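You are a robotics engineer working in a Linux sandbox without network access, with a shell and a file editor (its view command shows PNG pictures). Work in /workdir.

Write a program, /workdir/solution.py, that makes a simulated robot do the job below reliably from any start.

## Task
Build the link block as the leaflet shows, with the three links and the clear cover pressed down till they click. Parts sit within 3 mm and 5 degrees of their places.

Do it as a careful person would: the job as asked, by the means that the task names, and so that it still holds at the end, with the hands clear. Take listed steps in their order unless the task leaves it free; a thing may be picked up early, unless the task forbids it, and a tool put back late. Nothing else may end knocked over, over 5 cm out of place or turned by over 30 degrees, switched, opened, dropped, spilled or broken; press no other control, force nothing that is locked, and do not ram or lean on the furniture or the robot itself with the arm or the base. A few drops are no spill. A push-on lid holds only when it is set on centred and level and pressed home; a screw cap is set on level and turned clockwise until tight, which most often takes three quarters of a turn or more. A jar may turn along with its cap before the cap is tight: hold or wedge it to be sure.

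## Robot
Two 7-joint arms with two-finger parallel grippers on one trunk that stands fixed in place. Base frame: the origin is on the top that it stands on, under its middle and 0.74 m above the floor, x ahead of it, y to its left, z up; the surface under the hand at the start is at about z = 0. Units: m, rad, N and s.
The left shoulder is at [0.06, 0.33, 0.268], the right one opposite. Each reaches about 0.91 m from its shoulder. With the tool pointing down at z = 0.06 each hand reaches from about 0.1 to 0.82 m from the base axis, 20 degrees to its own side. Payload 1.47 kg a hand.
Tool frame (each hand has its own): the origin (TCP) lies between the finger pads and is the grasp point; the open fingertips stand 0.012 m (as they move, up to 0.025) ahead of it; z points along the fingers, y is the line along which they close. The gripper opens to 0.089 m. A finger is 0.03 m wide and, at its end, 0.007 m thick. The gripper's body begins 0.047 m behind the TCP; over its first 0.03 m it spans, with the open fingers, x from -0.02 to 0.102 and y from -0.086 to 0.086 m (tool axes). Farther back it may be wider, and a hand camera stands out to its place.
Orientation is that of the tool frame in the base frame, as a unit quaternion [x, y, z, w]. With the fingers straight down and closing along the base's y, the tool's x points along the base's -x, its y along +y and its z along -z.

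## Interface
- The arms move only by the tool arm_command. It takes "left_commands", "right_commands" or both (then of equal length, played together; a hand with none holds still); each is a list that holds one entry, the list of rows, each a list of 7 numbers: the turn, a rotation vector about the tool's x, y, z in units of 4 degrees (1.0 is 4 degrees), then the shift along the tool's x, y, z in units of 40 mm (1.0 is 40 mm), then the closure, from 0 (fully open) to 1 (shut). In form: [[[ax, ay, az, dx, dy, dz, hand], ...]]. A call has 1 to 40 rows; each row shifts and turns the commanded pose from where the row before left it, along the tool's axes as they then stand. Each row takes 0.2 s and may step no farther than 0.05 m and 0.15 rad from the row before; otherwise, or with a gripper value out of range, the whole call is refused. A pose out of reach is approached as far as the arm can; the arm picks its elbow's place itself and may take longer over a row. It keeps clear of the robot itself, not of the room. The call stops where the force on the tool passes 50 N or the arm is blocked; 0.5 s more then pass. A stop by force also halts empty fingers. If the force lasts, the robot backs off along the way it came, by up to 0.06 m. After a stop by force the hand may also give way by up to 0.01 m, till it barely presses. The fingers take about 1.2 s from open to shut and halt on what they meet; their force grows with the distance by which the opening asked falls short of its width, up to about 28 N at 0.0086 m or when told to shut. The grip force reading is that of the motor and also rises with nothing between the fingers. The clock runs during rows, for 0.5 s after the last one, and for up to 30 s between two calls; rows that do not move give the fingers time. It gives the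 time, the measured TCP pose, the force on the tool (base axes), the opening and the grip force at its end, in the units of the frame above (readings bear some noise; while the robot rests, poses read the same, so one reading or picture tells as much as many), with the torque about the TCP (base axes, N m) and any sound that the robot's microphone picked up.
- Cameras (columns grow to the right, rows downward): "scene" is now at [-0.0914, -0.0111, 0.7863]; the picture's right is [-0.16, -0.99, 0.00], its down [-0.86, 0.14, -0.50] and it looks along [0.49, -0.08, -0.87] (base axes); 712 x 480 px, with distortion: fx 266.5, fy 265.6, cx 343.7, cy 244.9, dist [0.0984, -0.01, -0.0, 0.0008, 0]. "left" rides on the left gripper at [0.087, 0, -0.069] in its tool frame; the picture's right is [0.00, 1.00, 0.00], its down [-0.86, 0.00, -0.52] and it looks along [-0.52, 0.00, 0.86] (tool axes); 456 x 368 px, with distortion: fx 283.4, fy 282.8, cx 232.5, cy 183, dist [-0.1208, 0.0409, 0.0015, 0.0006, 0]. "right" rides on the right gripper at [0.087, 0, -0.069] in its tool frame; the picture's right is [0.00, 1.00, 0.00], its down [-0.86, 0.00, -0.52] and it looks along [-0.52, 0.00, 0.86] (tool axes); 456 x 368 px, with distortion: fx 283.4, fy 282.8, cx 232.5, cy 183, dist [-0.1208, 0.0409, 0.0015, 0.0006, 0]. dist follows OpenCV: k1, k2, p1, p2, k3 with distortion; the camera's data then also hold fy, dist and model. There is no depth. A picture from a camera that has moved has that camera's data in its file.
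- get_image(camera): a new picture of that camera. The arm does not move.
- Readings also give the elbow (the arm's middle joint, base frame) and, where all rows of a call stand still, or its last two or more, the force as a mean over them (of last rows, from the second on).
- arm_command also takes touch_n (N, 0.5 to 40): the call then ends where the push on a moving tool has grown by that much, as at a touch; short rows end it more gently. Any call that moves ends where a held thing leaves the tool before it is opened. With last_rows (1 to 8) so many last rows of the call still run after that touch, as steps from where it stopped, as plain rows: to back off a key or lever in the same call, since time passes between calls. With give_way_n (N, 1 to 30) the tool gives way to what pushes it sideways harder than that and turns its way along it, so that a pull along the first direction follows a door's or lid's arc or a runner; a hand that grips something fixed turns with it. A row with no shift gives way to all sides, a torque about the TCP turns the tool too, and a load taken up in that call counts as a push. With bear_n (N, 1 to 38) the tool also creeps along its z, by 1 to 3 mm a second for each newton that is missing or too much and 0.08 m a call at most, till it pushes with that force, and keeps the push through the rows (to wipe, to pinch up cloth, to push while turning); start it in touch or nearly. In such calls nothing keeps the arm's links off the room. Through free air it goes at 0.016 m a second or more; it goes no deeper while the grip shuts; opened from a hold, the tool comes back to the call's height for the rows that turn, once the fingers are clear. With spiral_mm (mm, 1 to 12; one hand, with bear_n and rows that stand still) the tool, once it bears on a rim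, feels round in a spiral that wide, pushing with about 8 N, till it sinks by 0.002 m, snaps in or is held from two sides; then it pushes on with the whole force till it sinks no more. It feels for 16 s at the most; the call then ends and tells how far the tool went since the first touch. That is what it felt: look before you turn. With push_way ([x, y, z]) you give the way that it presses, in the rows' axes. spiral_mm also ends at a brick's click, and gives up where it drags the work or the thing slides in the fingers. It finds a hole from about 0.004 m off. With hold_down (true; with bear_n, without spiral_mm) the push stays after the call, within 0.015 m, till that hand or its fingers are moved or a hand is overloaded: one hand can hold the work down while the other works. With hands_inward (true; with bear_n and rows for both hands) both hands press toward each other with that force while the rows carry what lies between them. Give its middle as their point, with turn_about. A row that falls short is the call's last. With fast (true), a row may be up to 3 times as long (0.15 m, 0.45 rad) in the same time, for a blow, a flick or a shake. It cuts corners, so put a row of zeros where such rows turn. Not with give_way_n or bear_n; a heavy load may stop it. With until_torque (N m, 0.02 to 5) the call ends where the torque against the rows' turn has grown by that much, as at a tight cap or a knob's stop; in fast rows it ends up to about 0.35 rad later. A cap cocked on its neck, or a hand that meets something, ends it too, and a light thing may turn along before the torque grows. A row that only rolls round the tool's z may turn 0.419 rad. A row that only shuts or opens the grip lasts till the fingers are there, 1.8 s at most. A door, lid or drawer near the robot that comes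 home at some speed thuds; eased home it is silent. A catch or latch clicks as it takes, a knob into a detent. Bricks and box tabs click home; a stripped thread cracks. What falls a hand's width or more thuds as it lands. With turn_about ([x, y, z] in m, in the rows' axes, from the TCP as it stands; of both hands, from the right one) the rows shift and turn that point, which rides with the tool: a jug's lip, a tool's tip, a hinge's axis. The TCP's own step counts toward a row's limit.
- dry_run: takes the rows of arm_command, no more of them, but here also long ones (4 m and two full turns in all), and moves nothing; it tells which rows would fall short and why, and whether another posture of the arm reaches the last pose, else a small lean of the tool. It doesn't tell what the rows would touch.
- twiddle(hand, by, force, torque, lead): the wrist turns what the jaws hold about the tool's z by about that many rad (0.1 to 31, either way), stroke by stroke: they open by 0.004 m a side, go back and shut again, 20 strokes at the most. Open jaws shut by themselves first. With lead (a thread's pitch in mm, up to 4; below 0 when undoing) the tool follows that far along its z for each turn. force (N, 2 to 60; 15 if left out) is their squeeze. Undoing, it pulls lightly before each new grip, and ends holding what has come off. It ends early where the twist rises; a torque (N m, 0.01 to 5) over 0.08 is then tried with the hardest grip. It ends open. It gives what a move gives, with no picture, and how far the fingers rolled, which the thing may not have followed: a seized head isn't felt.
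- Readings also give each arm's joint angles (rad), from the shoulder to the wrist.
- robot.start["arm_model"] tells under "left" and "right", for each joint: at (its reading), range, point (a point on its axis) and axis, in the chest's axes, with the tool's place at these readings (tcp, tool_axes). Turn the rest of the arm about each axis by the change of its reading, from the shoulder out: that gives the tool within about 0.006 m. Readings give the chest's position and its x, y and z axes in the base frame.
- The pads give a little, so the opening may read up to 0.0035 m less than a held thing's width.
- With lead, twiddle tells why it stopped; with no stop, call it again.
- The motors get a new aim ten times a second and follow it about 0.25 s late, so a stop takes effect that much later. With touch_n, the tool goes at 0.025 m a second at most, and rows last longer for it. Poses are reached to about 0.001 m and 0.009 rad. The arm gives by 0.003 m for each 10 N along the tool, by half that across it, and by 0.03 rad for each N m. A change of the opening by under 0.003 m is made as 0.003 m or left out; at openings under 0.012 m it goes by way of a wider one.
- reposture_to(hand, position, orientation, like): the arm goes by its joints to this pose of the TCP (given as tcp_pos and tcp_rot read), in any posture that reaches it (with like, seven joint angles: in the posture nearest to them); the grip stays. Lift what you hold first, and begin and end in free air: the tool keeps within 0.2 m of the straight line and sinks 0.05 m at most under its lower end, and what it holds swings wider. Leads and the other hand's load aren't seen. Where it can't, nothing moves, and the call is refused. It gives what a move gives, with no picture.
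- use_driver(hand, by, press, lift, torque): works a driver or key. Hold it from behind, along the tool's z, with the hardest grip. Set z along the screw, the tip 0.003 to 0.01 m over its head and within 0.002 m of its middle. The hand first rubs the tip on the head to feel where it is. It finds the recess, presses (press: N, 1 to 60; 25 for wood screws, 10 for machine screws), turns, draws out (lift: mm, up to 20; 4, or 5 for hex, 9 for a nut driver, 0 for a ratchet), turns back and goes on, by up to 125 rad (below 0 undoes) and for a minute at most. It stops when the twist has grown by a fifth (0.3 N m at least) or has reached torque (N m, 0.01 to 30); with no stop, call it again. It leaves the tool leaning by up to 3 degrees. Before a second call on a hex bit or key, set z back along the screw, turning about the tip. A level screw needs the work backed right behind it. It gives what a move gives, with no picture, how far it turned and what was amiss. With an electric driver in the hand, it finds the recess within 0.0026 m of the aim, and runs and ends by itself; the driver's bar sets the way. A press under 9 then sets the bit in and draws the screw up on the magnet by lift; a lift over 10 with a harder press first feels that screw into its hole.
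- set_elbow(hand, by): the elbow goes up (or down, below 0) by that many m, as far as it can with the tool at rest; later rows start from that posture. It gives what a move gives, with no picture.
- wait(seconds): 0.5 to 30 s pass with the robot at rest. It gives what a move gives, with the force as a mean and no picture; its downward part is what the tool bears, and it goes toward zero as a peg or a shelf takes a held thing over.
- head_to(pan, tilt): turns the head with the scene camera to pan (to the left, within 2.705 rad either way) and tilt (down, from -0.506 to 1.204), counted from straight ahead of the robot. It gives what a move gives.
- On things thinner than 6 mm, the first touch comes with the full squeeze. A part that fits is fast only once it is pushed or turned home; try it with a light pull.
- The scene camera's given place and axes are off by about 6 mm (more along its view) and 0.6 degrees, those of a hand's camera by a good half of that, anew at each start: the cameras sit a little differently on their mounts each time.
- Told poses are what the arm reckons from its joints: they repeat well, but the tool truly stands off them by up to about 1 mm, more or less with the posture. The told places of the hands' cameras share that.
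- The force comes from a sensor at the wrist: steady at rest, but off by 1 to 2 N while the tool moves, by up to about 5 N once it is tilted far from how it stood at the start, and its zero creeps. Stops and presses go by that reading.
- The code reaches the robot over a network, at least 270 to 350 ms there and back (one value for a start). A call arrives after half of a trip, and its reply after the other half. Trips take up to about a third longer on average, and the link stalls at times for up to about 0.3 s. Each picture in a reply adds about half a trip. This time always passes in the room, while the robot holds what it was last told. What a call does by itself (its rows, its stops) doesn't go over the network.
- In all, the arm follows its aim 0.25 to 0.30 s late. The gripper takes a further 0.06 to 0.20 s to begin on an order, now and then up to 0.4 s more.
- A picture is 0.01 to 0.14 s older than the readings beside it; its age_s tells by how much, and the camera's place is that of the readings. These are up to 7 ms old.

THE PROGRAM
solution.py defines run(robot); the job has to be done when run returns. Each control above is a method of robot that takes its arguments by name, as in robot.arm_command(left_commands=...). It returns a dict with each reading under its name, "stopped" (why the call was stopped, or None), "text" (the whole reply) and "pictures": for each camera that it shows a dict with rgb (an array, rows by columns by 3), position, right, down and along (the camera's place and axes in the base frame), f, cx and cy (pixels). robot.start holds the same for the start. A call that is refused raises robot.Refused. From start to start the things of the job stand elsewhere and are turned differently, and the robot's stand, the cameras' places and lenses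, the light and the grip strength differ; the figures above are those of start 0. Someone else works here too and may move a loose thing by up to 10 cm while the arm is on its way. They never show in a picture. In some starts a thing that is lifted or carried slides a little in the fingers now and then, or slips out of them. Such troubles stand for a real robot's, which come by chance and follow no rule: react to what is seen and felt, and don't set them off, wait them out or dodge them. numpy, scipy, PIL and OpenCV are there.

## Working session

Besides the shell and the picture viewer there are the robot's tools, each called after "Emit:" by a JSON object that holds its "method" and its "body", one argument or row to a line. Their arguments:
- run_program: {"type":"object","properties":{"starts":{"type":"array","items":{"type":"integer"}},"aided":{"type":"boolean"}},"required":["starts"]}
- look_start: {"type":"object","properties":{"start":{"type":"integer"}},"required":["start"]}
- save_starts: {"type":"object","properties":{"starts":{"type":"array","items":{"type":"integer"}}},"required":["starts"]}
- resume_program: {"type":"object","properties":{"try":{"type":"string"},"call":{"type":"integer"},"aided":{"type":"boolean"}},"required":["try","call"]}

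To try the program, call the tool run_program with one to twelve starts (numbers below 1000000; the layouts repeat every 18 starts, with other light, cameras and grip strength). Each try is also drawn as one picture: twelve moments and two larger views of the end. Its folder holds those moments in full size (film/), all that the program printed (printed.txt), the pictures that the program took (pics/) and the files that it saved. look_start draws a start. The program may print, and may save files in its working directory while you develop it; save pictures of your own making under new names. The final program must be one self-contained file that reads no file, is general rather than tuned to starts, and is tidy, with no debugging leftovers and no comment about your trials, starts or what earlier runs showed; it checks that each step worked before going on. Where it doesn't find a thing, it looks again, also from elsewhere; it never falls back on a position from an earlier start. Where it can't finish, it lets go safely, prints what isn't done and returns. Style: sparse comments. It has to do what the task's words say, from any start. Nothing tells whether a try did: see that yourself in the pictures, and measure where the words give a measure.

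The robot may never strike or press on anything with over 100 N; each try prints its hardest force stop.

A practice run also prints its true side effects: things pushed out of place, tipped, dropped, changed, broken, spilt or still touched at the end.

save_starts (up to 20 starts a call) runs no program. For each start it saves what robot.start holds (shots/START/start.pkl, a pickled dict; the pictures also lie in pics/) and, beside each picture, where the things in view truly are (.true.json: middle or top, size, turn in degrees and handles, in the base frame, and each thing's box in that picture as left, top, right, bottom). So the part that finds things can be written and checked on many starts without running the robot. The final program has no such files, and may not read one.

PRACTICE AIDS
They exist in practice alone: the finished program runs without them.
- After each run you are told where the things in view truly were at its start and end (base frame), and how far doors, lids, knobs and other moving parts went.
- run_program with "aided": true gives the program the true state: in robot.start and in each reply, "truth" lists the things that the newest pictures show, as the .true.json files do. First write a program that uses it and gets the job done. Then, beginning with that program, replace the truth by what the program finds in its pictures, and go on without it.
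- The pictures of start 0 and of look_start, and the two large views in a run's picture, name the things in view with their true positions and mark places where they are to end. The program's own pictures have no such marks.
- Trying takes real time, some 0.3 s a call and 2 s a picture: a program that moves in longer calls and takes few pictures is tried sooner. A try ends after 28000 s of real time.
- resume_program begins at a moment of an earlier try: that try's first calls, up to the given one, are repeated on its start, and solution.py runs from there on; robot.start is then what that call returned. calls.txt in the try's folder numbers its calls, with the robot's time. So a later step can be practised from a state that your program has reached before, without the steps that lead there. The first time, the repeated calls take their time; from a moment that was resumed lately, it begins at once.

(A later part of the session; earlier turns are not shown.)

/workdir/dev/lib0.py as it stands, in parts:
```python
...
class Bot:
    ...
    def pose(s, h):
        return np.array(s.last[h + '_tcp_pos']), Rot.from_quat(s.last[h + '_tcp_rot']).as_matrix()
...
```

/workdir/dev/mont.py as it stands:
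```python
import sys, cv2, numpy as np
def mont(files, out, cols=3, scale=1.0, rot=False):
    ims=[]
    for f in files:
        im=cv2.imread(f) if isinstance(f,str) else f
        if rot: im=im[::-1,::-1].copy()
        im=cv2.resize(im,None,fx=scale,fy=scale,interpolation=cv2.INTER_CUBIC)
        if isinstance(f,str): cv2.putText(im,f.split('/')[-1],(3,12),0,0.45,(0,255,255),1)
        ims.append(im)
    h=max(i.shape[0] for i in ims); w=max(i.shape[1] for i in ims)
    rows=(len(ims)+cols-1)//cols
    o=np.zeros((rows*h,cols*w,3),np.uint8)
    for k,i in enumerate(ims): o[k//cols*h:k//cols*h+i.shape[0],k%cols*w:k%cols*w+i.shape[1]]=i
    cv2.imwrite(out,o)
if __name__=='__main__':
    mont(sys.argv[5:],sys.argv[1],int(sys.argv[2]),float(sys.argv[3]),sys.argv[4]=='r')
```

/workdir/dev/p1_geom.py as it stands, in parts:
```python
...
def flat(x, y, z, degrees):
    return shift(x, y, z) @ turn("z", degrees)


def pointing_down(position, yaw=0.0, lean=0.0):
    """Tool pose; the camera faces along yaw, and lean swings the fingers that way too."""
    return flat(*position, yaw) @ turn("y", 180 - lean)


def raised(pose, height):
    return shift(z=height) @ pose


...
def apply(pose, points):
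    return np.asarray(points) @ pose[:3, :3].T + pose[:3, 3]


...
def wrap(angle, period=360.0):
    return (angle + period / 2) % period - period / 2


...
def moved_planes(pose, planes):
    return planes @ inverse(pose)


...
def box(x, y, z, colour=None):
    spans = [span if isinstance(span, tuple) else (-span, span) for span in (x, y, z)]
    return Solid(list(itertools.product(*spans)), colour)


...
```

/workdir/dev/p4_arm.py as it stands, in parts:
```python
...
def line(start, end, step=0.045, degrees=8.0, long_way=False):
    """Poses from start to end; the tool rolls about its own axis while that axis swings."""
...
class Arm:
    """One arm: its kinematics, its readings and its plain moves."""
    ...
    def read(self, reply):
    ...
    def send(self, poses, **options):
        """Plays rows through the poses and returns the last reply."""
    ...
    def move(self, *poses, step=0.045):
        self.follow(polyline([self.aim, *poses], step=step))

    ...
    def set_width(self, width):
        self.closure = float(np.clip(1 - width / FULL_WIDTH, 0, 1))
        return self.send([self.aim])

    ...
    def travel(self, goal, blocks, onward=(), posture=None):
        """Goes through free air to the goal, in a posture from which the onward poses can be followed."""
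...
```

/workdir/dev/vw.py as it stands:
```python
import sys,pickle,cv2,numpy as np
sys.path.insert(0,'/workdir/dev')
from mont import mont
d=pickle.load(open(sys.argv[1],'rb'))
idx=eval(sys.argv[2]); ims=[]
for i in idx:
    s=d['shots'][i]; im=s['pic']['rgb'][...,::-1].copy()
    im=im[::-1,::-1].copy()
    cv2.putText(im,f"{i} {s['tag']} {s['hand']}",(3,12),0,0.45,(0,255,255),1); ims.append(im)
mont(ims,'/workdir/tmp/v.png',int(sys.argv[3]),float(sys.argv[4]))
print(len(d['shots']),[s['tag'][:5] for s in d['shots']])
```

View /workdir/tmp/v.png

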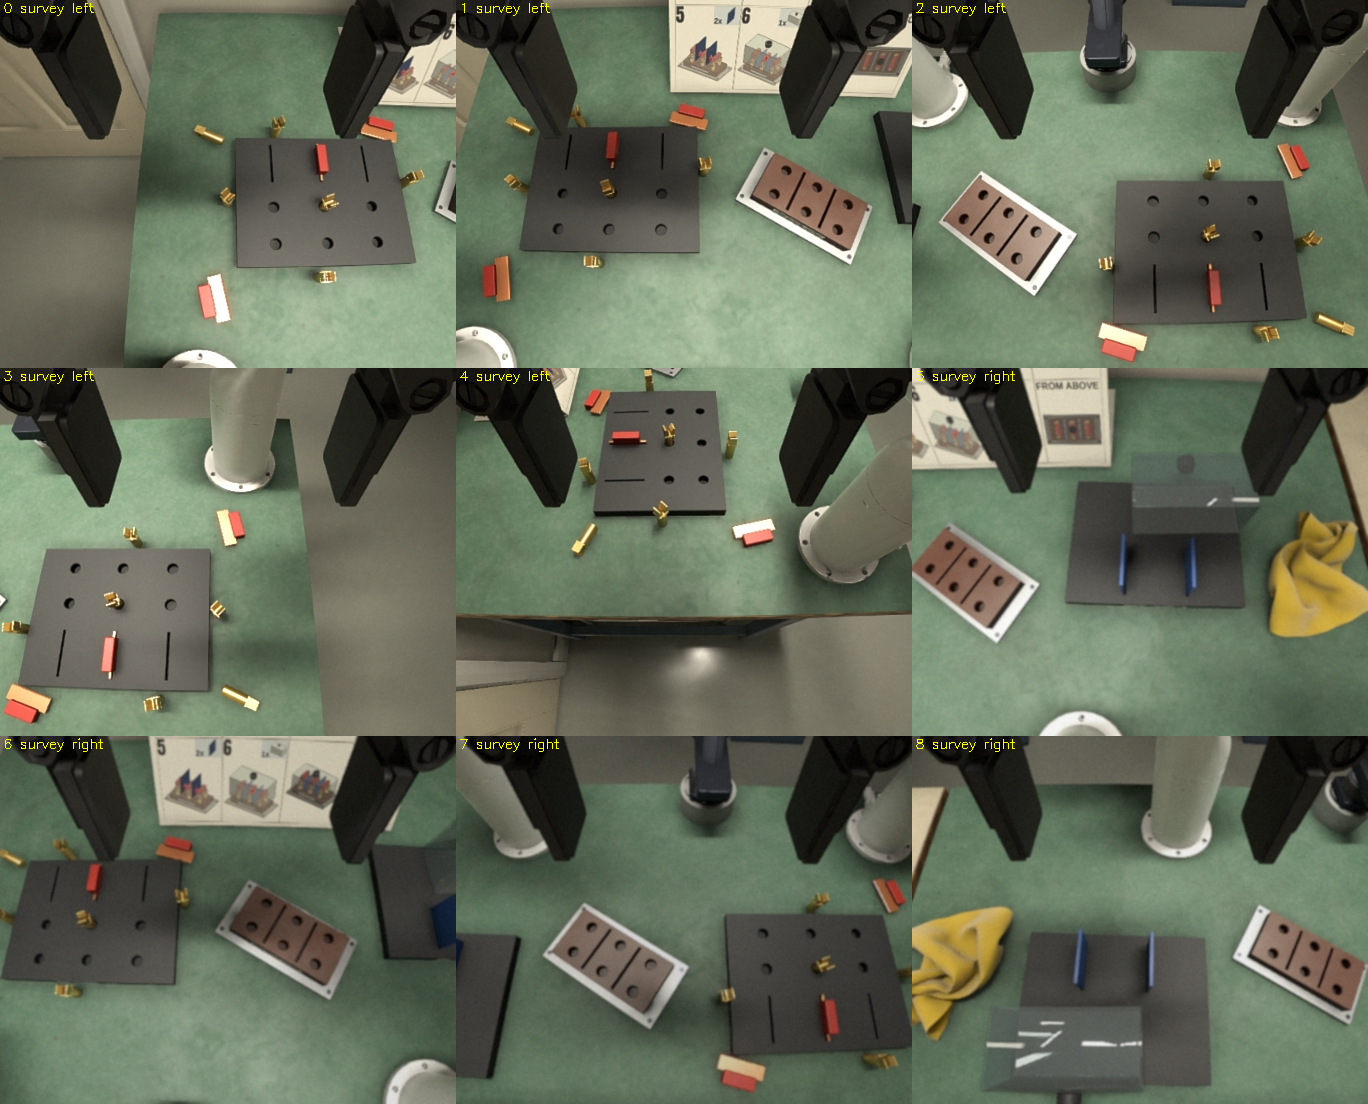

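```bash
cd /workdir; python dev/vw.py runs/007_start18/data.pkl "[10,13,14,15,16,20,21,22,23]" 3 1
```

```text
24 ['surve', 'surve', 'surve', 'surve', 'surve', 'surve', 'surve', 'surve', 'surve', 'surve', 'base', 'base', 'base', 'large', 'large', 'large', 'coppe', 'base', 'base', 'base', 'cover', 'cover', 'cover', 'barri']
```

View /workdir/tmp/v.png

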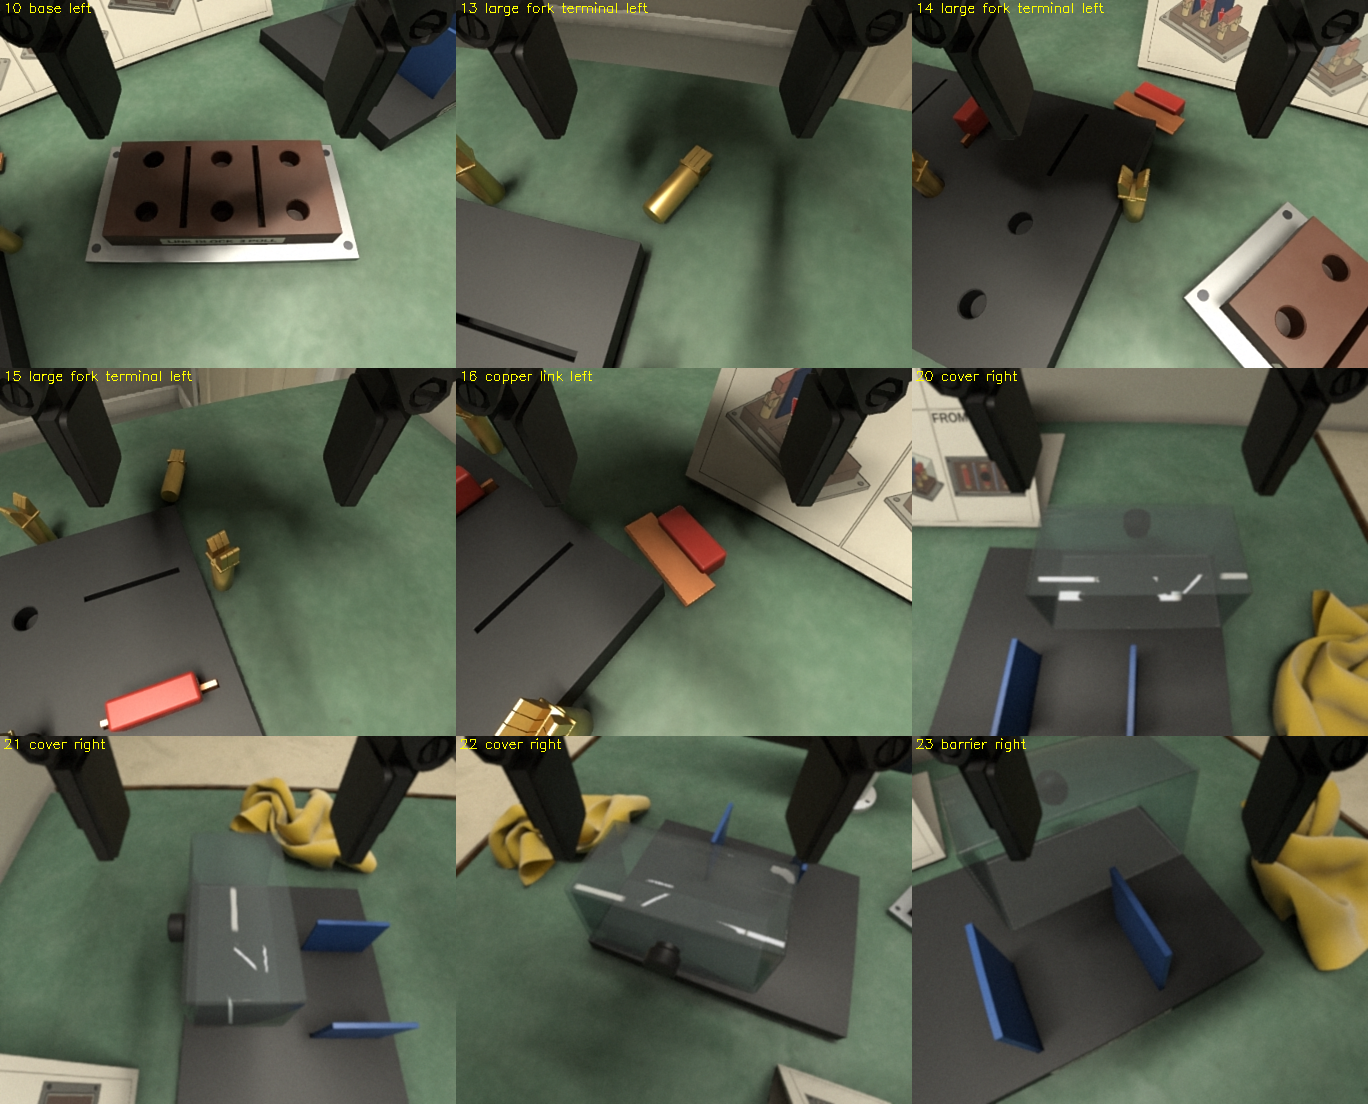

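```bash
cd /workdir; python dev/vw.py runs/007_start21/data.pkl "[0,2,5,8,9,13,-4,-3,-2]" 3 1; python - <<'E'
import pickle,numpy as np
for s in (18,21):
    d=pickle.load(open(f'/workdir/runs/007_start{s}/data.pkl','rb'))
    for t in d['truth']:
        if t['name'] in('clear cover','link block base') or t['tilt']>10: print({k:v for k,v in t.items() if k!='box'})
E
```

```text
23 ['surve', 'surve', 'surve', 'surve', 'surve', 'surve', 'surve', 'surve', 'surve', 'surve', 'base', 'base', 'base', 'large', 'large', 'large', 'coppe', 'base', 'base', 'base', 'cover', 'cover', 'barri']
{'name': 'link block base', 'centre': [0.303, -0.146, 0.014], 'size': [0.196, 0.104, 0.028], 'yaw': -122.0, 'tilt': 0, 'foot_top_z': [0.0, 0.028]}
{'name': 'large fork terminal', 'centre': [0.439, 0.322, 0.008], 'size': [0.015, 0.016, 0.05], 'yaw': -25.0, 'tilt': 89, 'foot_top_z': [-0.001, 0.017]}
{'name': 'copper link', 'centre': [0.187, 0.313, 0.007], 'size': [0.014, 0.062, 0.036], 'yaw': -77.0, 'tilt': 90, 'foot_top_z': [0.0, 0.014]}
{'name': 'copper link', 'centre': [0.455, 0.031, 0.007], 'size': [0.014, 0.062, 0.036], 'yaw': -16.0, 'tilt': 90, 'foot_top_z': [0.0, 0.014]}
{'name': 'clear cover', 'centre': [0.428, -0.476, 0.062], 'size': [0.167, 0.087, 0.105], 'yaw': 91.0, 'tilt': 90, 'foot_top_z': [0.018, 0.105]}Traceback (most recent call last):
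  File "<stdin>", line 5, in <module>
KeyError: 'tilt'
```

View /workdir/tmp/v.png

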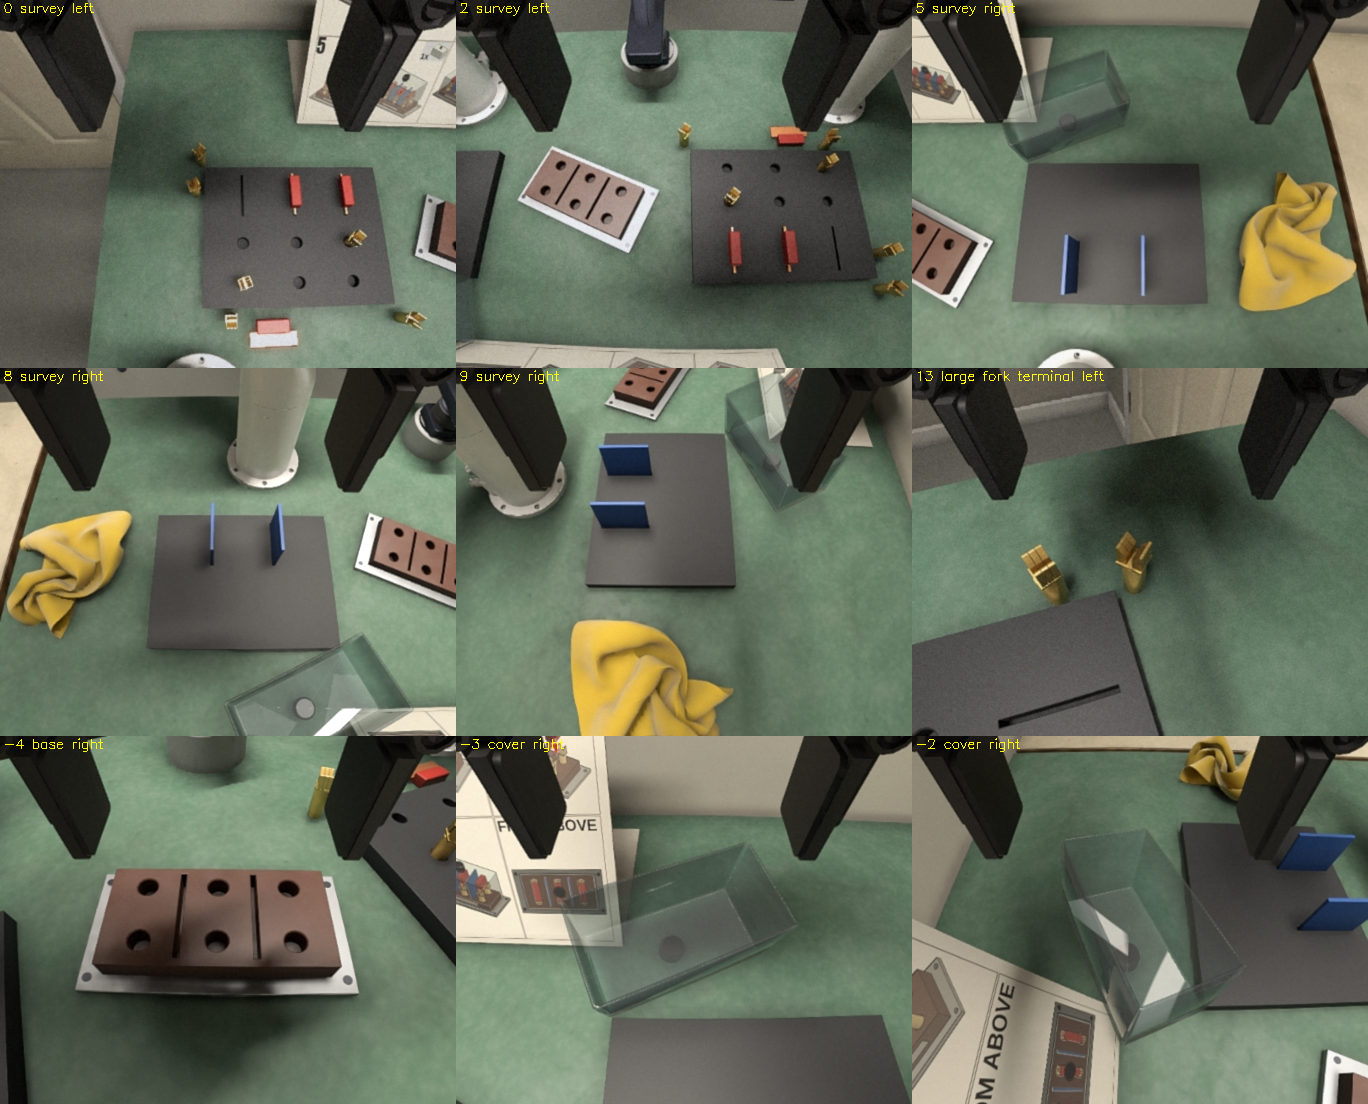

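```bash
cd /workdir; cat > dev/lay.py <<'E'
import json,glob,sys
for s in (map(int,sys.argv[1:]) if len(sys.argv)>1 else range(18)):
    T={}
    for f in sorted(glob.glob(f'/workdir/shots/{s}/pics/*.true.json')):
        j=json.load(open(f)); j=j if isinstance(j,list) else j.get('things',j)
        for t in j:
            if 'centre' in t: T[(t['name'],tuple(t['centre']))]=t
    o=[]
    for (n,c),t in sorted(T.items()):
        k={'large fork terminal':'T','copper link':'L','clear cover':'C','blue barrier':'B','link block base':'BASE','link block leaflet':'leaf'}.get(n,n[:6])
        o.append(f"{k}({c[0]*1000:.0f},{c[1]*1000:.0f},{c[2]*1000:.0f};{t.get('yaw',0):.0f}"+(f" t{t['tilt']}" if t.get('tilt',0)>1 else '')+')')
    print(s,' '.join(o))
E
python dev/lay.py
```

```text
0 black (330,150,9;-90) black (365,-431,9;-91) B(312,-474,41;-91 t2) B(314,-384,41;-91 t2) C(428,-476,62;91 t90) L(187,313,7;-77 t90) L(386,151,22;-90 t2) L(455,31,7;-16 t90) T(215,164,25;-179) T(316,150,29;109) T(326,293,25;135) T(355,11,25;-170) T(439,322,8;-25 t89) T(444,214,25;-167) BASE(303,-146,14;-122) leaf(603,-146,133;-90)
1 black (280,150,9;-90) black (291,-457,9;-93) B(237,-498,41;-93 t2) B(241,-408,41;-93 t2) C(355,-492,62;78 t90) L(252,-1,7;-91 t90) L(336,151,22;-90 t2) L(428,254,7;28 t90) T(173,293,25;-171) T(212,150,29;21) T(214,289,25;4) T(307,12,25;86) T(382,5,25;-126) T(393,80,25;-7) BASE(242,-153,14;-136) leaf(549,-137,133;-92)
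2 black (280,300,9;-90) black (301,-238,9;-80) B(242,-201,41;-80 t2) B(258,-290,41;-80 t2) C(356,-193,62;-94 t90) L(336,225,22;-90 t2) L(336,300,22;-90 t2) L(389,130,7;116 t90) T(168,296,25;-89) T(169,225,25;-60) T(194,438,25;11) T(212,300,29;21) T(286,156,25;-28) T(394,236,25;173) BASE(245,6,14;-167) leaf(555,-50,133;-91)
3 black (280,-370,9;-90) black (280,200,9;-90) B(228,-414,41;-90 t2) B(228,-324,41;-90 t2) C(448,-299,54;115 t169) L(147,236,7;-178 t90) L(336,126,22;-90 t2) L(336,201,22;-90 t2) T(161,60,25;54) T(167,292,25;-89) T(212,275,29;20) T(266,125,29;-132) T(344,344,25;-157) T(395,338,25;45) BASE(253,-88,14;-113) leaf(559,-31,133;-91)
4 black (330,300,9;-90) black (371,-295,9;-94) B(316,-335,41;-94 t2) B(322,-245,41;-94 t2) C(457,-389,62;-25 t90) L(270,480,7;112 t90) L(386,225,22;-90 t2) L(408,457,7;-84 t90) T(217,235,25;-132) T(219,272,25;-79) T(262,300,29;21) T(262,375,29;20) T(340,161,25;-109) T(443,327,25;14) BASE(369,11,14;-66) leaf(596,-22,133;-91)
5 black (330,150,9;-90) black (345,-420,9;-90) B(293,-464,41;-90 t2) B(294,-374,41;-90 t2) C(436,-492,62;51 t90) L(386,75,22;-90 t2) L(386,151,22;-90) L(409,305,7;86 t90) T(216,162,25;-63) T(221,96,25;-63) T(231,294,25;39) T(262,75,29;-84) T(346,8,25;74) T(442,160,25;29) BASE(282,-136,14;-80) leaf(589,-112,133;-95)
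6 black (280,300,9;-90) B(238,-257,41;-86 t2) B(244,-346,41;-86 t2) C(385,-347,62;-156 t90) L(336,301,22;-90 t2) L(336,376,22;-90 t2) L(404,213,7;170 t90) T(165,361,25;101) T(166,269,25;167) T(168,191,25;90) T(266,375,29;-167) T(271,156,25;-15) BASE(236,32,14;28) leaf(548,-6,133;-88)
7 black (330,250,9;-90) black (337,-344,9;-91) B(285,-387,41;-91 t2) B(286,-297,41;-91 t2) C(405,-223,62;-108 t90) L(206,236,7;11 t90) L(386,325,22;-90 t2) L(461,147,7;-5 t90) T(219,174,25;137) T(238,108,25;178) T(262,250,29;21) T(316,175,29;-132) T(375,108,25;-48) T(424,389,25;-57) BASE(350,-4,14;20) leaf(619,-88,133;-89)
8 black (330,150,9;-90) black (367,-408,9;-93) B(313,-449,41;-93 t2) B(318,-359,41;-93 t2) C(463,-472,62;-80 t90) L(370,337,7;-116 t90) L(386,75,22;-90 t2) L(462,134,7;-1 t90) T(262,150,29;21) T(262,225,29;20) T(316,225,29;-167) T(372,9,25;-34) T(440,8,25;-86) T(441,206,25;57) BASE(298,-149,14;-32) leaf(607,-90,133;-95)
9 black (330,250,9;-90) black (333,-310,9;-86) B(278,-268,41;-86 t2) B(284,-358,41;-86 t2) C(331,-428,62;2 t90) L(273,430,18;-77 t180) L(386,251,22;-90 t2) L(386,326,22;-90 t2) T(193,423,25;30) T(219,355,25;146) T(262,250,29;21) T(262,325,29;20) T(316,175,29;-132) T(444,285,25;147) BASE(351,-29,14;133) leaf(622,-123,133;-92)
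10 black (330,300,9;-90) black (357,-268,9;-101) B(298,-302,41;-101 t2) B(315,-213,41;-101 t2) C(442,-314,62;143 t90) L(254,166,18;-95) L(386,225,22;-90) L(418,452,7;88 t90) T(218,263,25;36) T(316,225,29;-132) T(316,300,29;109) T(437,159,25;2) BASE(347,18,14;-49) leaf(612,24,133;-87)
11 black (230,250,9;-90) black (244,-294,9;-87) B(189,-250,41;-87 t2) B(194,-340,41;-87 t2) C(333,-347,62;-158 t90) L(286,176,22;-90 t2) L(286,326,22;-90 t2) L(388,287,7;1 t90) T(162,175,29;-84) T(216,250,29;109) T(216,325,29;-167) T(238,105,25;-79) BASE(188,-29,14;16) leaf(492,15,133;-94)
12 black (280,200,9;-90) black (301,-381,9;-97) B(245,-418,41;-97 t2) B(255,-329,41;-97 t2) C(355,-387,71;-97) L(336,126,22;-90 t2) L(336,201,22;-90 t2) L(336,275,22;-90) T(166,234,25;-90) T(172,194,25;78) T(212,275,29;20) T(266,275,29;-167) T(317,341,25;-43) T(389,216,25;-175) BASE(321,-112,14;54) leaf(538,-142,133;-90)
13 black (280,100,9;-90) black (310,-463,9;-91) B(257,-507,41;-91 t2) B(258,-417,41;-91 t2) C(384,-533,62;111 t90) L(336,100,22;-90 t2) L(336,176,22;-90 t2) L(384,250,7;86 t90) T(169,-4,25;64) T(212,100,29;21) T(226,-45,25;72) T(389,-20,25;63) T(392,113,25;94) T(392,151,25;-11) BASE(273,-195,14;-156) leaf(549,-195,133;-94)
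14 black (330,200,9;-90) black (362,-399,9;-93) B(308,-440,41;-93 t2) B(312,-350,41;-93 t2) C(412,-362,62;-78 t90) L(186,384,7;-115 t90) L(386,126,22;-90 t2) L(454,227,7;6 t90) T(219,123,25;-101) T(220,166,25;-145) T(262,275,29;20) T(341,59,25;41) T(442,340,25;-60) T(443,106,25;177) BASE(306,-51,14;-167) leaf(570,-26,133;-90)
15 black (330,200,9;-90) black (352,-381,9;-97) B(295,-418,41;-97 t2) B(306,-329,41;-97 t2) C(469,-415,59;5 t92) L(303,45,7;107 t90) L(386,276,22;-90 t2) L(452,298,7;-9 t90) T(215,100,25;44) T(216,149,25;-106) T(217,60,25;-135) T(366,341,25;-68) T(426,57,25;166) T(444,161,25;-74) BASE(352,-89,14;-69) leaf(585,-43,133;-91)
16 black (230,150,9;-90) black (242,-391,9;-90) B(190,-435,41;-90 t2) B(190,-345,41;-90 t2) C(322,-440,62;-2 t90) L(107,164,7;-9 t90) L(224,-4,7;-89 t90) L(286,74,22;-90 t2) T(121,36,25;-83) T(170,6,25;12) T(232,295,25;89) T(268,292,25;136) T(343,192,25;-145) T(343,280,25;148) BASE(183,-108,14;-165) leaf(509,-62,133;-93)
17 black (280,100,9;-90) black (300,-476,9;-88) B(247,-432,41;-88 t2) B(250,-522,41;-88 t2) C(398,-530,62;108 t90) L(336,26,22;-90 t2) L(336,101,22;-90 t2) L(410,264,7;-174 t90) T(166,176,25;-67) T(167,108,25;-30) T(170,56,25;-179) T(196,244,25;-176) T(388,60,25;112) T(394,134,25;-126) BASE(295,-163,14;179) leaf(540,-170,133;-96)
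```

```bash
cd /workdir; cat > dev/x.py <<'E'
import pickle, time, re
exec(open('/workdir/dev/p1_geom.py').read()); exec(open('/workdir/dev/p4_arm.py').read())
np.set_printoptions(precision=1, suppress=True, linewidth=170)
def blk(x, y, z, pose=np.eye(4)): return moved_planes(pose, box(x, y, z).planes)
SHOTS = []
def setup(robot):
    L, R = Arm(robot, 'left'), Arm(robot, 'right'); L.other, R.other = R, L
    return L, R
def say(a, tag, r=None):
    extra = ''
    if r is not None:
        extra = ' | '.join(l for l in r['text'].split('\n') if l and not re.match(r'(left_|right_|chest|head|time_s)', l))[:260]
        extra = f"t={r['time_s']:.1f} " + extra
    print(tag, a.name, 'pos', a.pose[:3, 3] * 1000, 'w %.1f' % (a.width * 1000), 'F', a.force, 'T', np.round(a.torque*10, 1), extra)
def pic(robot, a, tag):
    r = robot.get_image(camera=a.name)
    SHOTS.append(dict(tag=tag, hand=a.name, pic=r['pictures'][a.name], width=a.width, truth=r.get('truth'), joints=a.joints, pose=a.pose))
    pickle.dump(dict(shots=SHOTS), open('data.pkl', 'wb'))
    return r.get('truth')
def tool_at(pos, closing_deg, arm, prefer=0):
    yaw = closing_deg - 90
    yaw = prefer + wrap(yaw - prefer, 180)
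    return pointing_down(pos, yaw)
E
cat > solution.py <<'E'
exec(open('/workdir/dev/x.py').read())
def run(robot):
    L, R = setup(robot)
    for a in (L, R):
        a.move(raised(a.aim, max(0.01, 0.33 - a.aim[2, 3])), pointing_down((0.3, a.side * 0.3, 0.33)))
    R.move(pointing_down((0.25, -0.5, 0.3)))
    blocks = np.array([blk((450, 800), (-380, 100), (0, 270)), blk((0, 800), 800, (0, 60))])
    base = flat(0.321, -0.112, 0, 54)
    def insert(a, goal, depth):
        a.travel(raised(goal, depth + 0.03), blocks, [goal])
        pic(robot, a, 'above')
        a.move(raised(goal, depth + 0.003))
        r = a.send(line(a.aim, raised(goal, -0.002), step=0.004), touch_n=3); say(a, 'touch %.1f' % (1000 * (a.pose[2, 3] - goal[2, 3])), r)
        if a.pose[2, 3] - goal[2, 3] > 0.003:
            r = a.send([a.aim], bear_n=10, spiral_mm=4); say(a, 'spiral %.1f' % (1000 * (a.pose[2, 3] - goal[2, 3])), r)
        pic(robot, a, 'in')
    for (x, y, z, yaw), hole, face in (((317, 341, 25, -43), (52, 22), 90), ((389, 216, 25, -175), (52, -22), 0), ((266, 275, 29, -167), (0, 22), 90), ((212, 275, 29, 20), (0, -22), 90)):
        a = L
        tz = (z + 25 - 16 + 24) / 1000
        g = tool_at((x / 1000, y / 1000, tz), yaw + face, a, 0 if x > 250 else 90)
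        a.travel(raised(g, 0.07), blocks, [g]); pic(robot, a, 'pre')
        a.set_width(0.032); a.move(g); pic(robot, a, 'at')
        r = a.set_width(0.0); say(a, 'grip', r); pic(robot, a, 'gripped')
        a.move(raised(g, 0.08)); say(a, 'lifted'); pic(robot, a, 'held')
        p = apply(base, np.array([*hole, 8.5 + 34 + 24]) / 1000)
        insert(a, tool_at(p, 54 + 90 + face, a, -30), 0.02)
        r = a.set_width(0.028); a.move(raised(a.aim, 0.06)); 
        for t in pic(robot, a, 'left') or []:
            if 'terminal' in t['name'] or 'base' in t['name']: print('   ', t['name'], t['centre'], t['yaw'], t['tilt'])
    for (x, y), bx in (((336, 126), 52), ((336, 201), 0)):
        a = L
        g = tool_at((x / 1000, y / 1000, (4 + 20 + 24) / 1000), -90, a, 0)
        a.travel(raised(g, 0.07), blocks, [g]); pic(robot, a, 'pre')
        a.set_width(0.032); a.move(g)
        r = a.set_width(0.0); say(a, 'grip', r); pic(robot, a, 'gripped')
        a.move(raised(g, 0.09)); say(a, 'lifted'); pic(robot, a, 'held')
        goal = tool_at(apply(base, np.array([bx, 0, 44.5 + 20 + 24]) / 1000), 54, a, -30)
        a.travel(raised(goal, 0.04), blocks, [goal]); pic(robot, a, 'above')
        a.move(raised(goal, 0.017))
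        r = a.send(line(a.aim, raised(goal, -0.002), step=0.004), touch_n=3); say(a, 'touch %.1f' % (1000 * (a.pose[2, 3] - goal[2, 3])), r)
        for f in (6, 10, 15, 20, 26, 32):
            r = a.send([a.aim] * 5, bear_n=f); say(a, 'bear %d %.1f' % (f, 1000 * (a.pose[2, 3] - goal[2, 3])), r)
            if 'click' in r['text']: break
        pic(robot, a, 'in')
        r = a.set_width(0.028); a.move(raised(a.aim, 0.06)); 
        for t in pic(robot, a, 'left') or []:
            if 'link' in t['name'] and 'leaf' not in t['name']: print('   ', t['name'], t['centre'], t['yaw'], t['tilt'])
    L.travel(pointing_down((0.3, 0.3, 0.25)), blocks)
E
```

```text
(no output)
```

Emit:
{"method": "run_program", "body": {
  "starts": [12],
  "aided": true
}}

```text
start 12: the program crashed; ended at 105 s after 61 calls; force stops 0; side effects: none; picture: runs/008_start12/film.png
truly, at the start (base frame, m): link block base middle [0.321, -0.112, 0.014], turned 54.0 degrees; large fork terminal middle [0.212, 0.275, 0.029], turned 20.0 degrees; large fork terminal middle [0.166, 0.234, 0.025], turned -90.0 degrees; large fork terminal middle [0.172, 0.194, 0.025], turned 78.0 degrees; large fork terminal middle [0.266, 0.275, 0.029], turned -167.0 degrees; large fork terminal middle [0.317, 0.341, 0.025], turned -43.0 degrees; large fork terminal middle [0.389, 0.216, 0.025], turned -175.0 degrees; blue barrier middle [0.255, -0.329, 0.041], turned -97.0 degrees; blue barrier middle [0.245, -0.418, 0.041], turned -97.0 degrees; copper link middle [0.336, 0.275, 0.022], turned -90.0 degrees; copper link middle [0.336, 0.201, 0.022], turned -90.0 degrees; copper link middle [0.336, 0.126, 0.022], turned -90.0 degrees; clear cover middle [0.355, -0.387,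 0.071], turned -97.0 degrees; link block leaflet middle [0.538, -0.142, 0.133], turned -90.0 degrees; black parts board middle [0.28, 0.2, 0.009], turned -90.0 degrees; black parts board middle [0.301, -0.381, 0.009], turned -97.0 degrees
truly, at the end (base frame, m): link block base middle [0.32, -0.111, 0.014], turned 54.0 degrees; large fork terminal middle [0.212, 0.275, 0.029], turned 20.0 degrees; large fork terminal middle [0.166, 0.234, 0.025], turned -90.0 degrees; large fork terminal middle [0.172, 0.194, 0.025], turned 78.0 degrees; large fork terminal middle [0.302, -0.098, 0.037], turned 144.0 degrees; large fork terminal middle [0.332, -0.056, 0.037], turned -35.0 degrees; large fork terminal middle [0.368, -0.081, 0.037], turned -36.0 degrees; blue barrier middle [0.255, -0.329, 0.041], turned -97.0 degrees; blue barrier middle [0.245, -0.418, 0.041], turned -97.0 degrees; copper link middle [0.336, 0.275, 0.022], turned -90.0 degrees; copper link middle [0.336, 0.201, 0.022], turned -90.0 degrees; copper link middle [0.336, 0.125, 0.022], turned -90.0 degrees; clear cover middle [0.355, -0.387, 0.071], turned -97.0 degrees; duster middle [0.271, -0.634, 0.017], its own corners [[0.335, -0.704, 0.001], [0.371, -0.627, 0.009], [0.18, -0.589, 0.001], [0.209, -0.726, 0.001]], 27% lying open; black parts board middle [0.301, -0.381, 0.009], turned -97.0 degrees; link block leaflet middle [0.538, -0.142, 0.133], turned -90.0 degrees
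[0.5 0.9 0.1] t=69.4 left joints allow a turn about the tool's z of: [2.443, -4.363] | the left tool went since the first touch: [-0.0033, 0.0018, 0.0002] | stopped in row 1 (left hand): it sank and bears again, or is held from two sides; the commanded pose is now the measured one
    link block base [0.32, -0.111, 0.014] 54.0 0
    large fork terminal [0.212, 0.275, 0.029] 20.0 0
    large fork terminal [0.166, 0.234, 0.025] -90.0 0
    large fork terminal [0.172, 0.194, 0.025] 78.0 0
    large fork terminal [0.266, 0.275, 0.029] -167.0 0
    large fork terminal [0.332, -0.056, 0.037] -35.0 0
    large fork terminal [0.368, -0.081, 0.037] -36.0 0
grip left pos [265.9 274.5  62. ] w 16.5 F [ 0.1 -0.1  0.1] T [0.  0.1 0.1] t=83.4 left joints allow a turn about the tool's z of: [1.222, -5.061]
lifted left pos [265.  275.  141.9] w 16.5 F [ 0.2 -0.2 -1.2] T [0.2 0.3 0. ] 
touch 17.8 left pos [302.4 -98.8  84.3] w 16.5 F [-0.2  0.7 -0.2] T [-0.1  0.6  0.1] t=92.1 left joints allow a turn about the tool's z of: [0.349, -6.283] | stopped in row 3 (left hand): the force on the tool changed by as much as was asked; the commanded pose now lies on the row's line, as far along as the tool got
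spiral 3.3 left pos [301.7 -97.6  69.8] w 16.5 F [-0.8 -0.3  0.8] T [-0.1 -0.1  0.1] t=95.5 left joints allow a turn about the tool's z of: [0.349, -6.283] | the left tool went since the first touch: [-0.0008, 0.0016, -0.0143] | stopped in row 1 (left hand): it sank and bears again, or is held from two sides; the commanded pose is now the measured on
    link block base [0.32, -0.111, 0.014] 54.0 0
    large fork terminal [0.212, 0.275, 0.029] 20.0 0
    large fork terminal [0.166, 0.234, 0.025] -90.0 0
    large fork terminal [0.172, 0.194, 0.025] 78.0 0
    large fork terminal [0.302, -0.098, 0.037] 144.0 0
    large fork terminal [0.332, -0.056, 0.037] -35.0 0
    large fork terminal [0.368, -0.081, 0.037] -36.0 0
Traceback (most recent call last):
  File "solution.py", line 21, in run
    a.travel(raised(g, 0.07), blocks, [g]); pic(robot, a, 'pre')
    ~~~~~~~~^^^^^^^^^^^^^^^^^^^^^^^^^^^^^^
  File "<string>", line 325, in travel
  File "<string>", line 229, in repose
<run_path>.Trouble: the left arm cannot take that posture: it found no way there; nothing moved
```

```bash
cd /workdir; sed -e 's/left joints allow a turn[^|]*|\?//' runs/008_start12/printed.txt | grep -v '^    ' | head -14; python dev/vw.py runs/008_start12/data.pkl "range(0,12)" 4 0.8
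```

```text
grip left pos [316.7 341.   58. ] w 16.5 F [-0.1  0.1  0. ] T [-0.1 -0.1  0.1] t=19.9 
lifted left pos [316.1 341.  138. ] w 16.5 F [ 0.  -0.1 -0.6] T [0.4 0.1 0.1] 
touch 17.4 left pos [333.2 -56.9  83.9] w 16.5 F [-0.6  0.5  0.1] T [0.2 0.5 0. ] t=28.8  stopped in row 3 (left hand): the force on the tool changed by as much as was asked; the commanded pose now lies on the row's line, as far along as the tool got
spiral 3.4 left pos [332.7 -56.2  69.9] w 16.5 F [-0.3  0.3  1.1] T [-0.3  0.   0. ] t=32.2  the left tool went since the first touch: [-0.0009, 0.0005, -0.0139] | stopped in row 1 (left hand): it sank and bears again, or is held from two sides; the commanded pose is now the measured on
grip left pos [388.8 216.1  58.4] w 14.0 F [0.2 0.2 0.1] T [-0.2  0.1  0. ] t=45.5 
lifted left pos [388.7 215.4 138.4] w 14.0 F [ 0.4 -0.2 -1. ] T [0.3 0.4 0. ] 
touch 16.8 left pos [368.6 -82.7  83.3] w 14.0 F [-0.2 -0.1 -0.8] T [0.4 0.1 0.1] t=59.6  stopped in row 3 (left hand): the force on the tool changed by as much as was asked; the commanded pose now lies on the row's line, as far along as the tool got
spiral 4.2 left pos [365.5 -81.2  70.7] w 14.0 F [-0.2 -0.3  0.4] T [0.5 0.9 0.1] t=69.4  the left tool went since the first touch: [-0.0033, 0.0018, 0.0002] | stopped in row 1 (left hand): it sank and bears again, or is held from two sides; the commanded pose is now the measured one
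grip left pos [265.9 274.5  62. ] w 16.5 F [ 0.1 -0.1  0.1] T [0.  0.1 0.1] t=83.4 
lifted left pos [265.  275.  141.9] w 16.5 F [ 0.2 -0.2 -1.2] T [0.2 0.3 0. ] 
touch 17.8 left pos [302.4 -98.8  84.3] w 16.5 F [-0.2  0.7 -0.2] T [-0.1  0.6  0.1] t=92.1  stopped in row 3 (left hand): the force on the tool changed by as much as was asked; the commanded pose now lies on the row's line, as far along as the tool got
spiral 3.3 left pos [301.7 -97.6  69.8] w 16.5 F [-0.8 -0.3  0.8] T [-0.1 -0.1  0.1] t=95.5  the left tool went since the first touch: [-0.0008, 0.0016, -0.0143] | stopped in row 1 (left hand): it sank and bears again, or is held from two sides; the commanded pose is now the measured on
Traceback (most recent call last):
21 ['pre', 'at', 'gripp', 'held', 'above', 'in', 'left', 'pre', 'at', 'gripp', 'held', 'above', 'in', 'left', 'pre', 'at', 'gripp', 'held', 'above', 'in', 'left']
```

View /workdir/tmp/v.png

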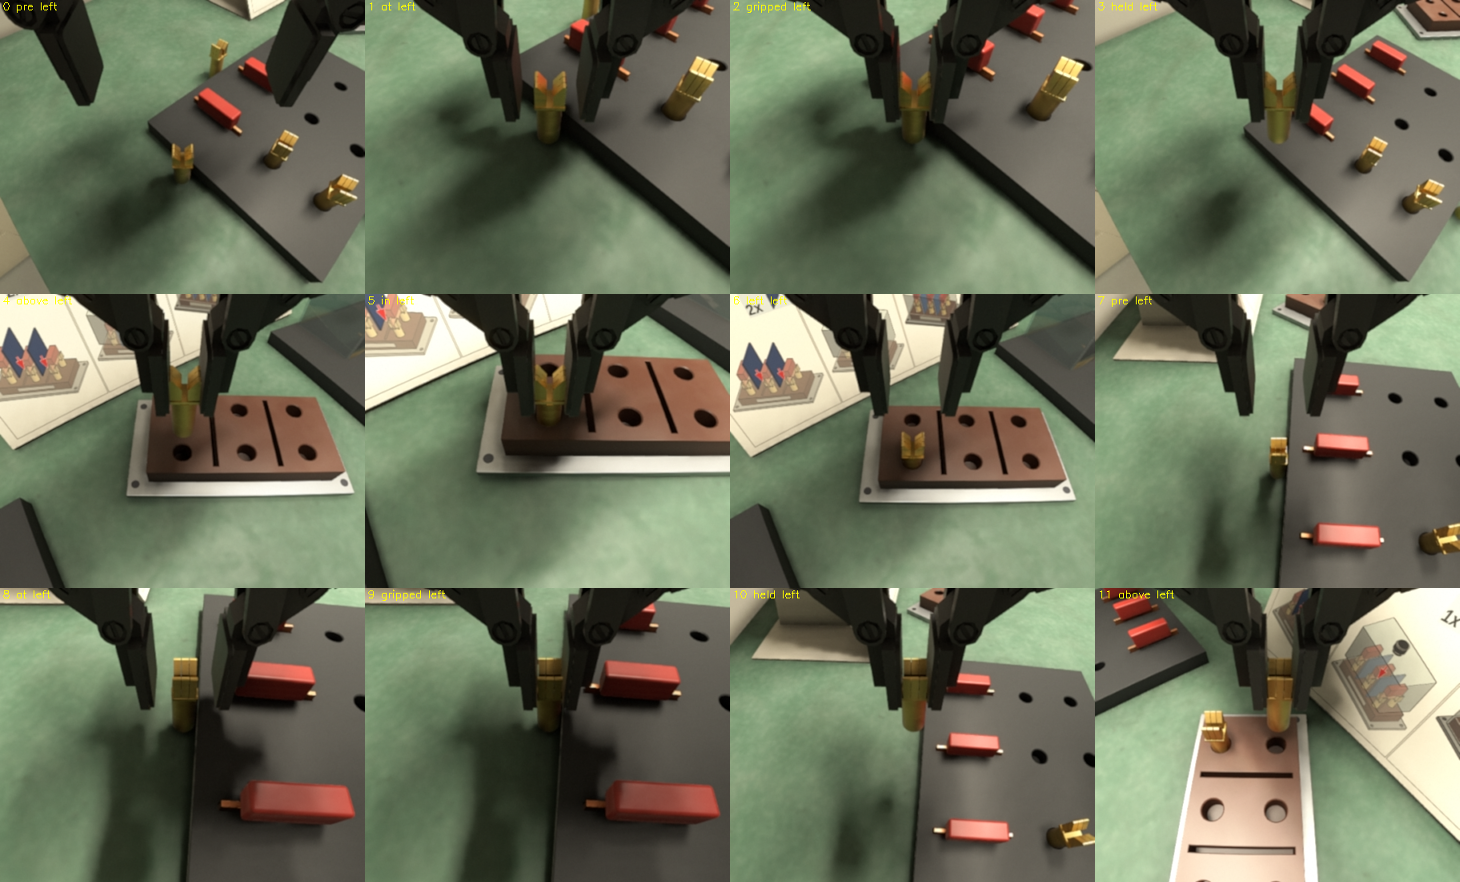

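View /workdir/runs/008_start12/film.png

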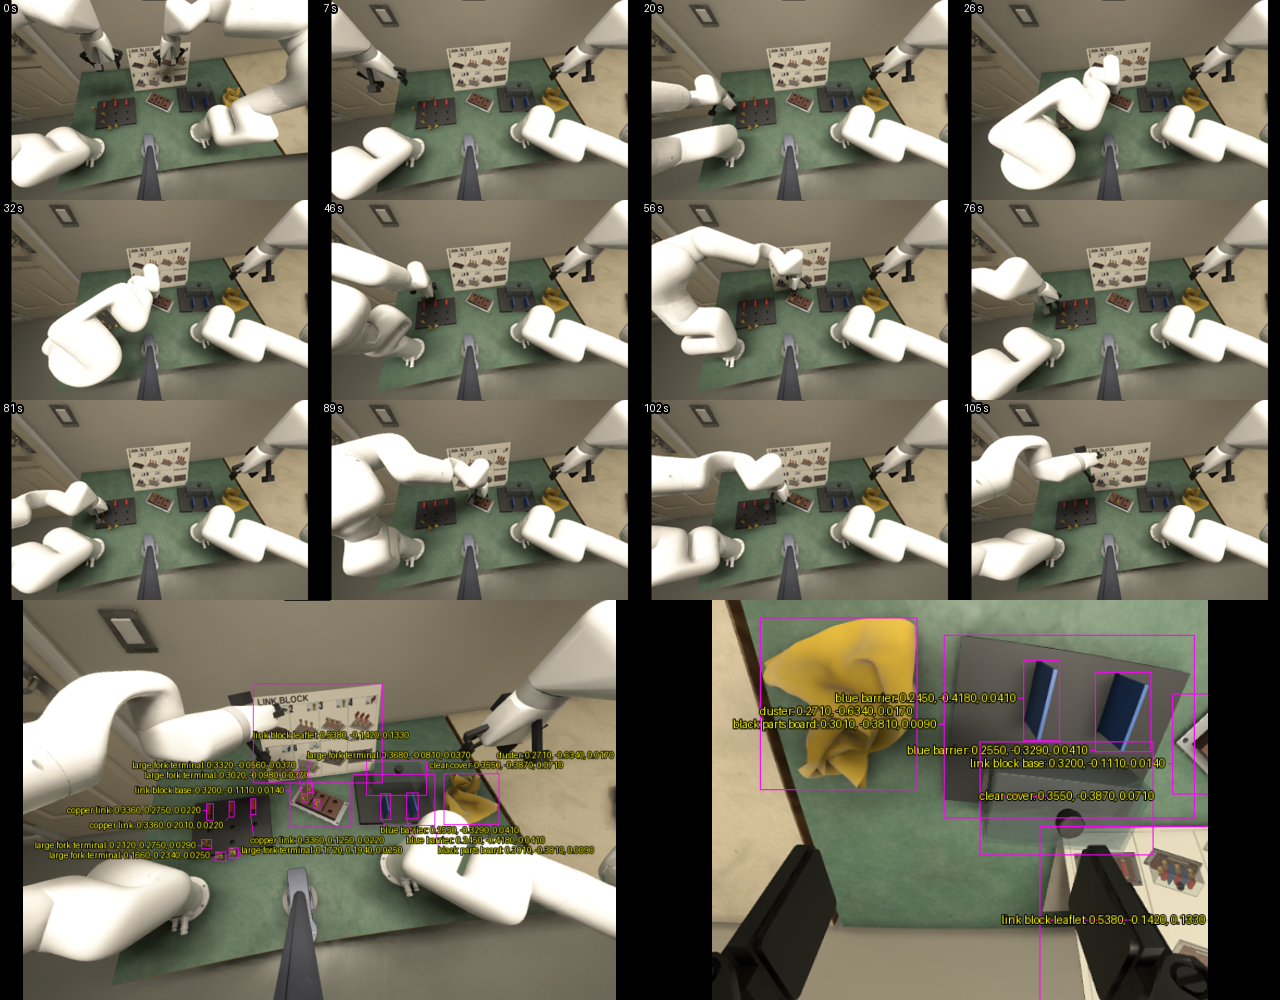

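```bash
cd /workdir; ls runs/008_start12 runs/008_start12/film; tail -22 runs/008_start12/calls.txt | cut -c1-150
```

```text
runs/008_start12:
calls.txt
data.pkl
film
film.png
pics
printed.txt
solution.py

runs/008_start12/film:
00_0s.png
01_7s.png
02_20s.png
03_26s.png
04_32s.png
05_46s.png
06_56s.png
07_76s.png
08_81s.png
09_89s.png
10_102s.png
11_105s.png
39 73.2 s get_image
40 76.1 s reposture_to
41 77.5 s reposture_to
42 77.8 s get_image
43 79.7 s arm_command
44 81.0 s arm_command
45 81.3 s get_image
46 83.4 s arm_command
47 83.8 s get_image
48 85.3 s arm_command
49 85.7 s get_image
50 88.8 s arm_command
51 89.2 s get_image
52 90.5 s arm_command
53 92.1 s arm_command
54 95.5 s arm_command
55 96.0 s get_image
56 97.8 s arm_command
57 99.2 s arm_command
58 99.5 s get_image
59 101.5 s reposture_to
60 104.2 s reposture_to
```

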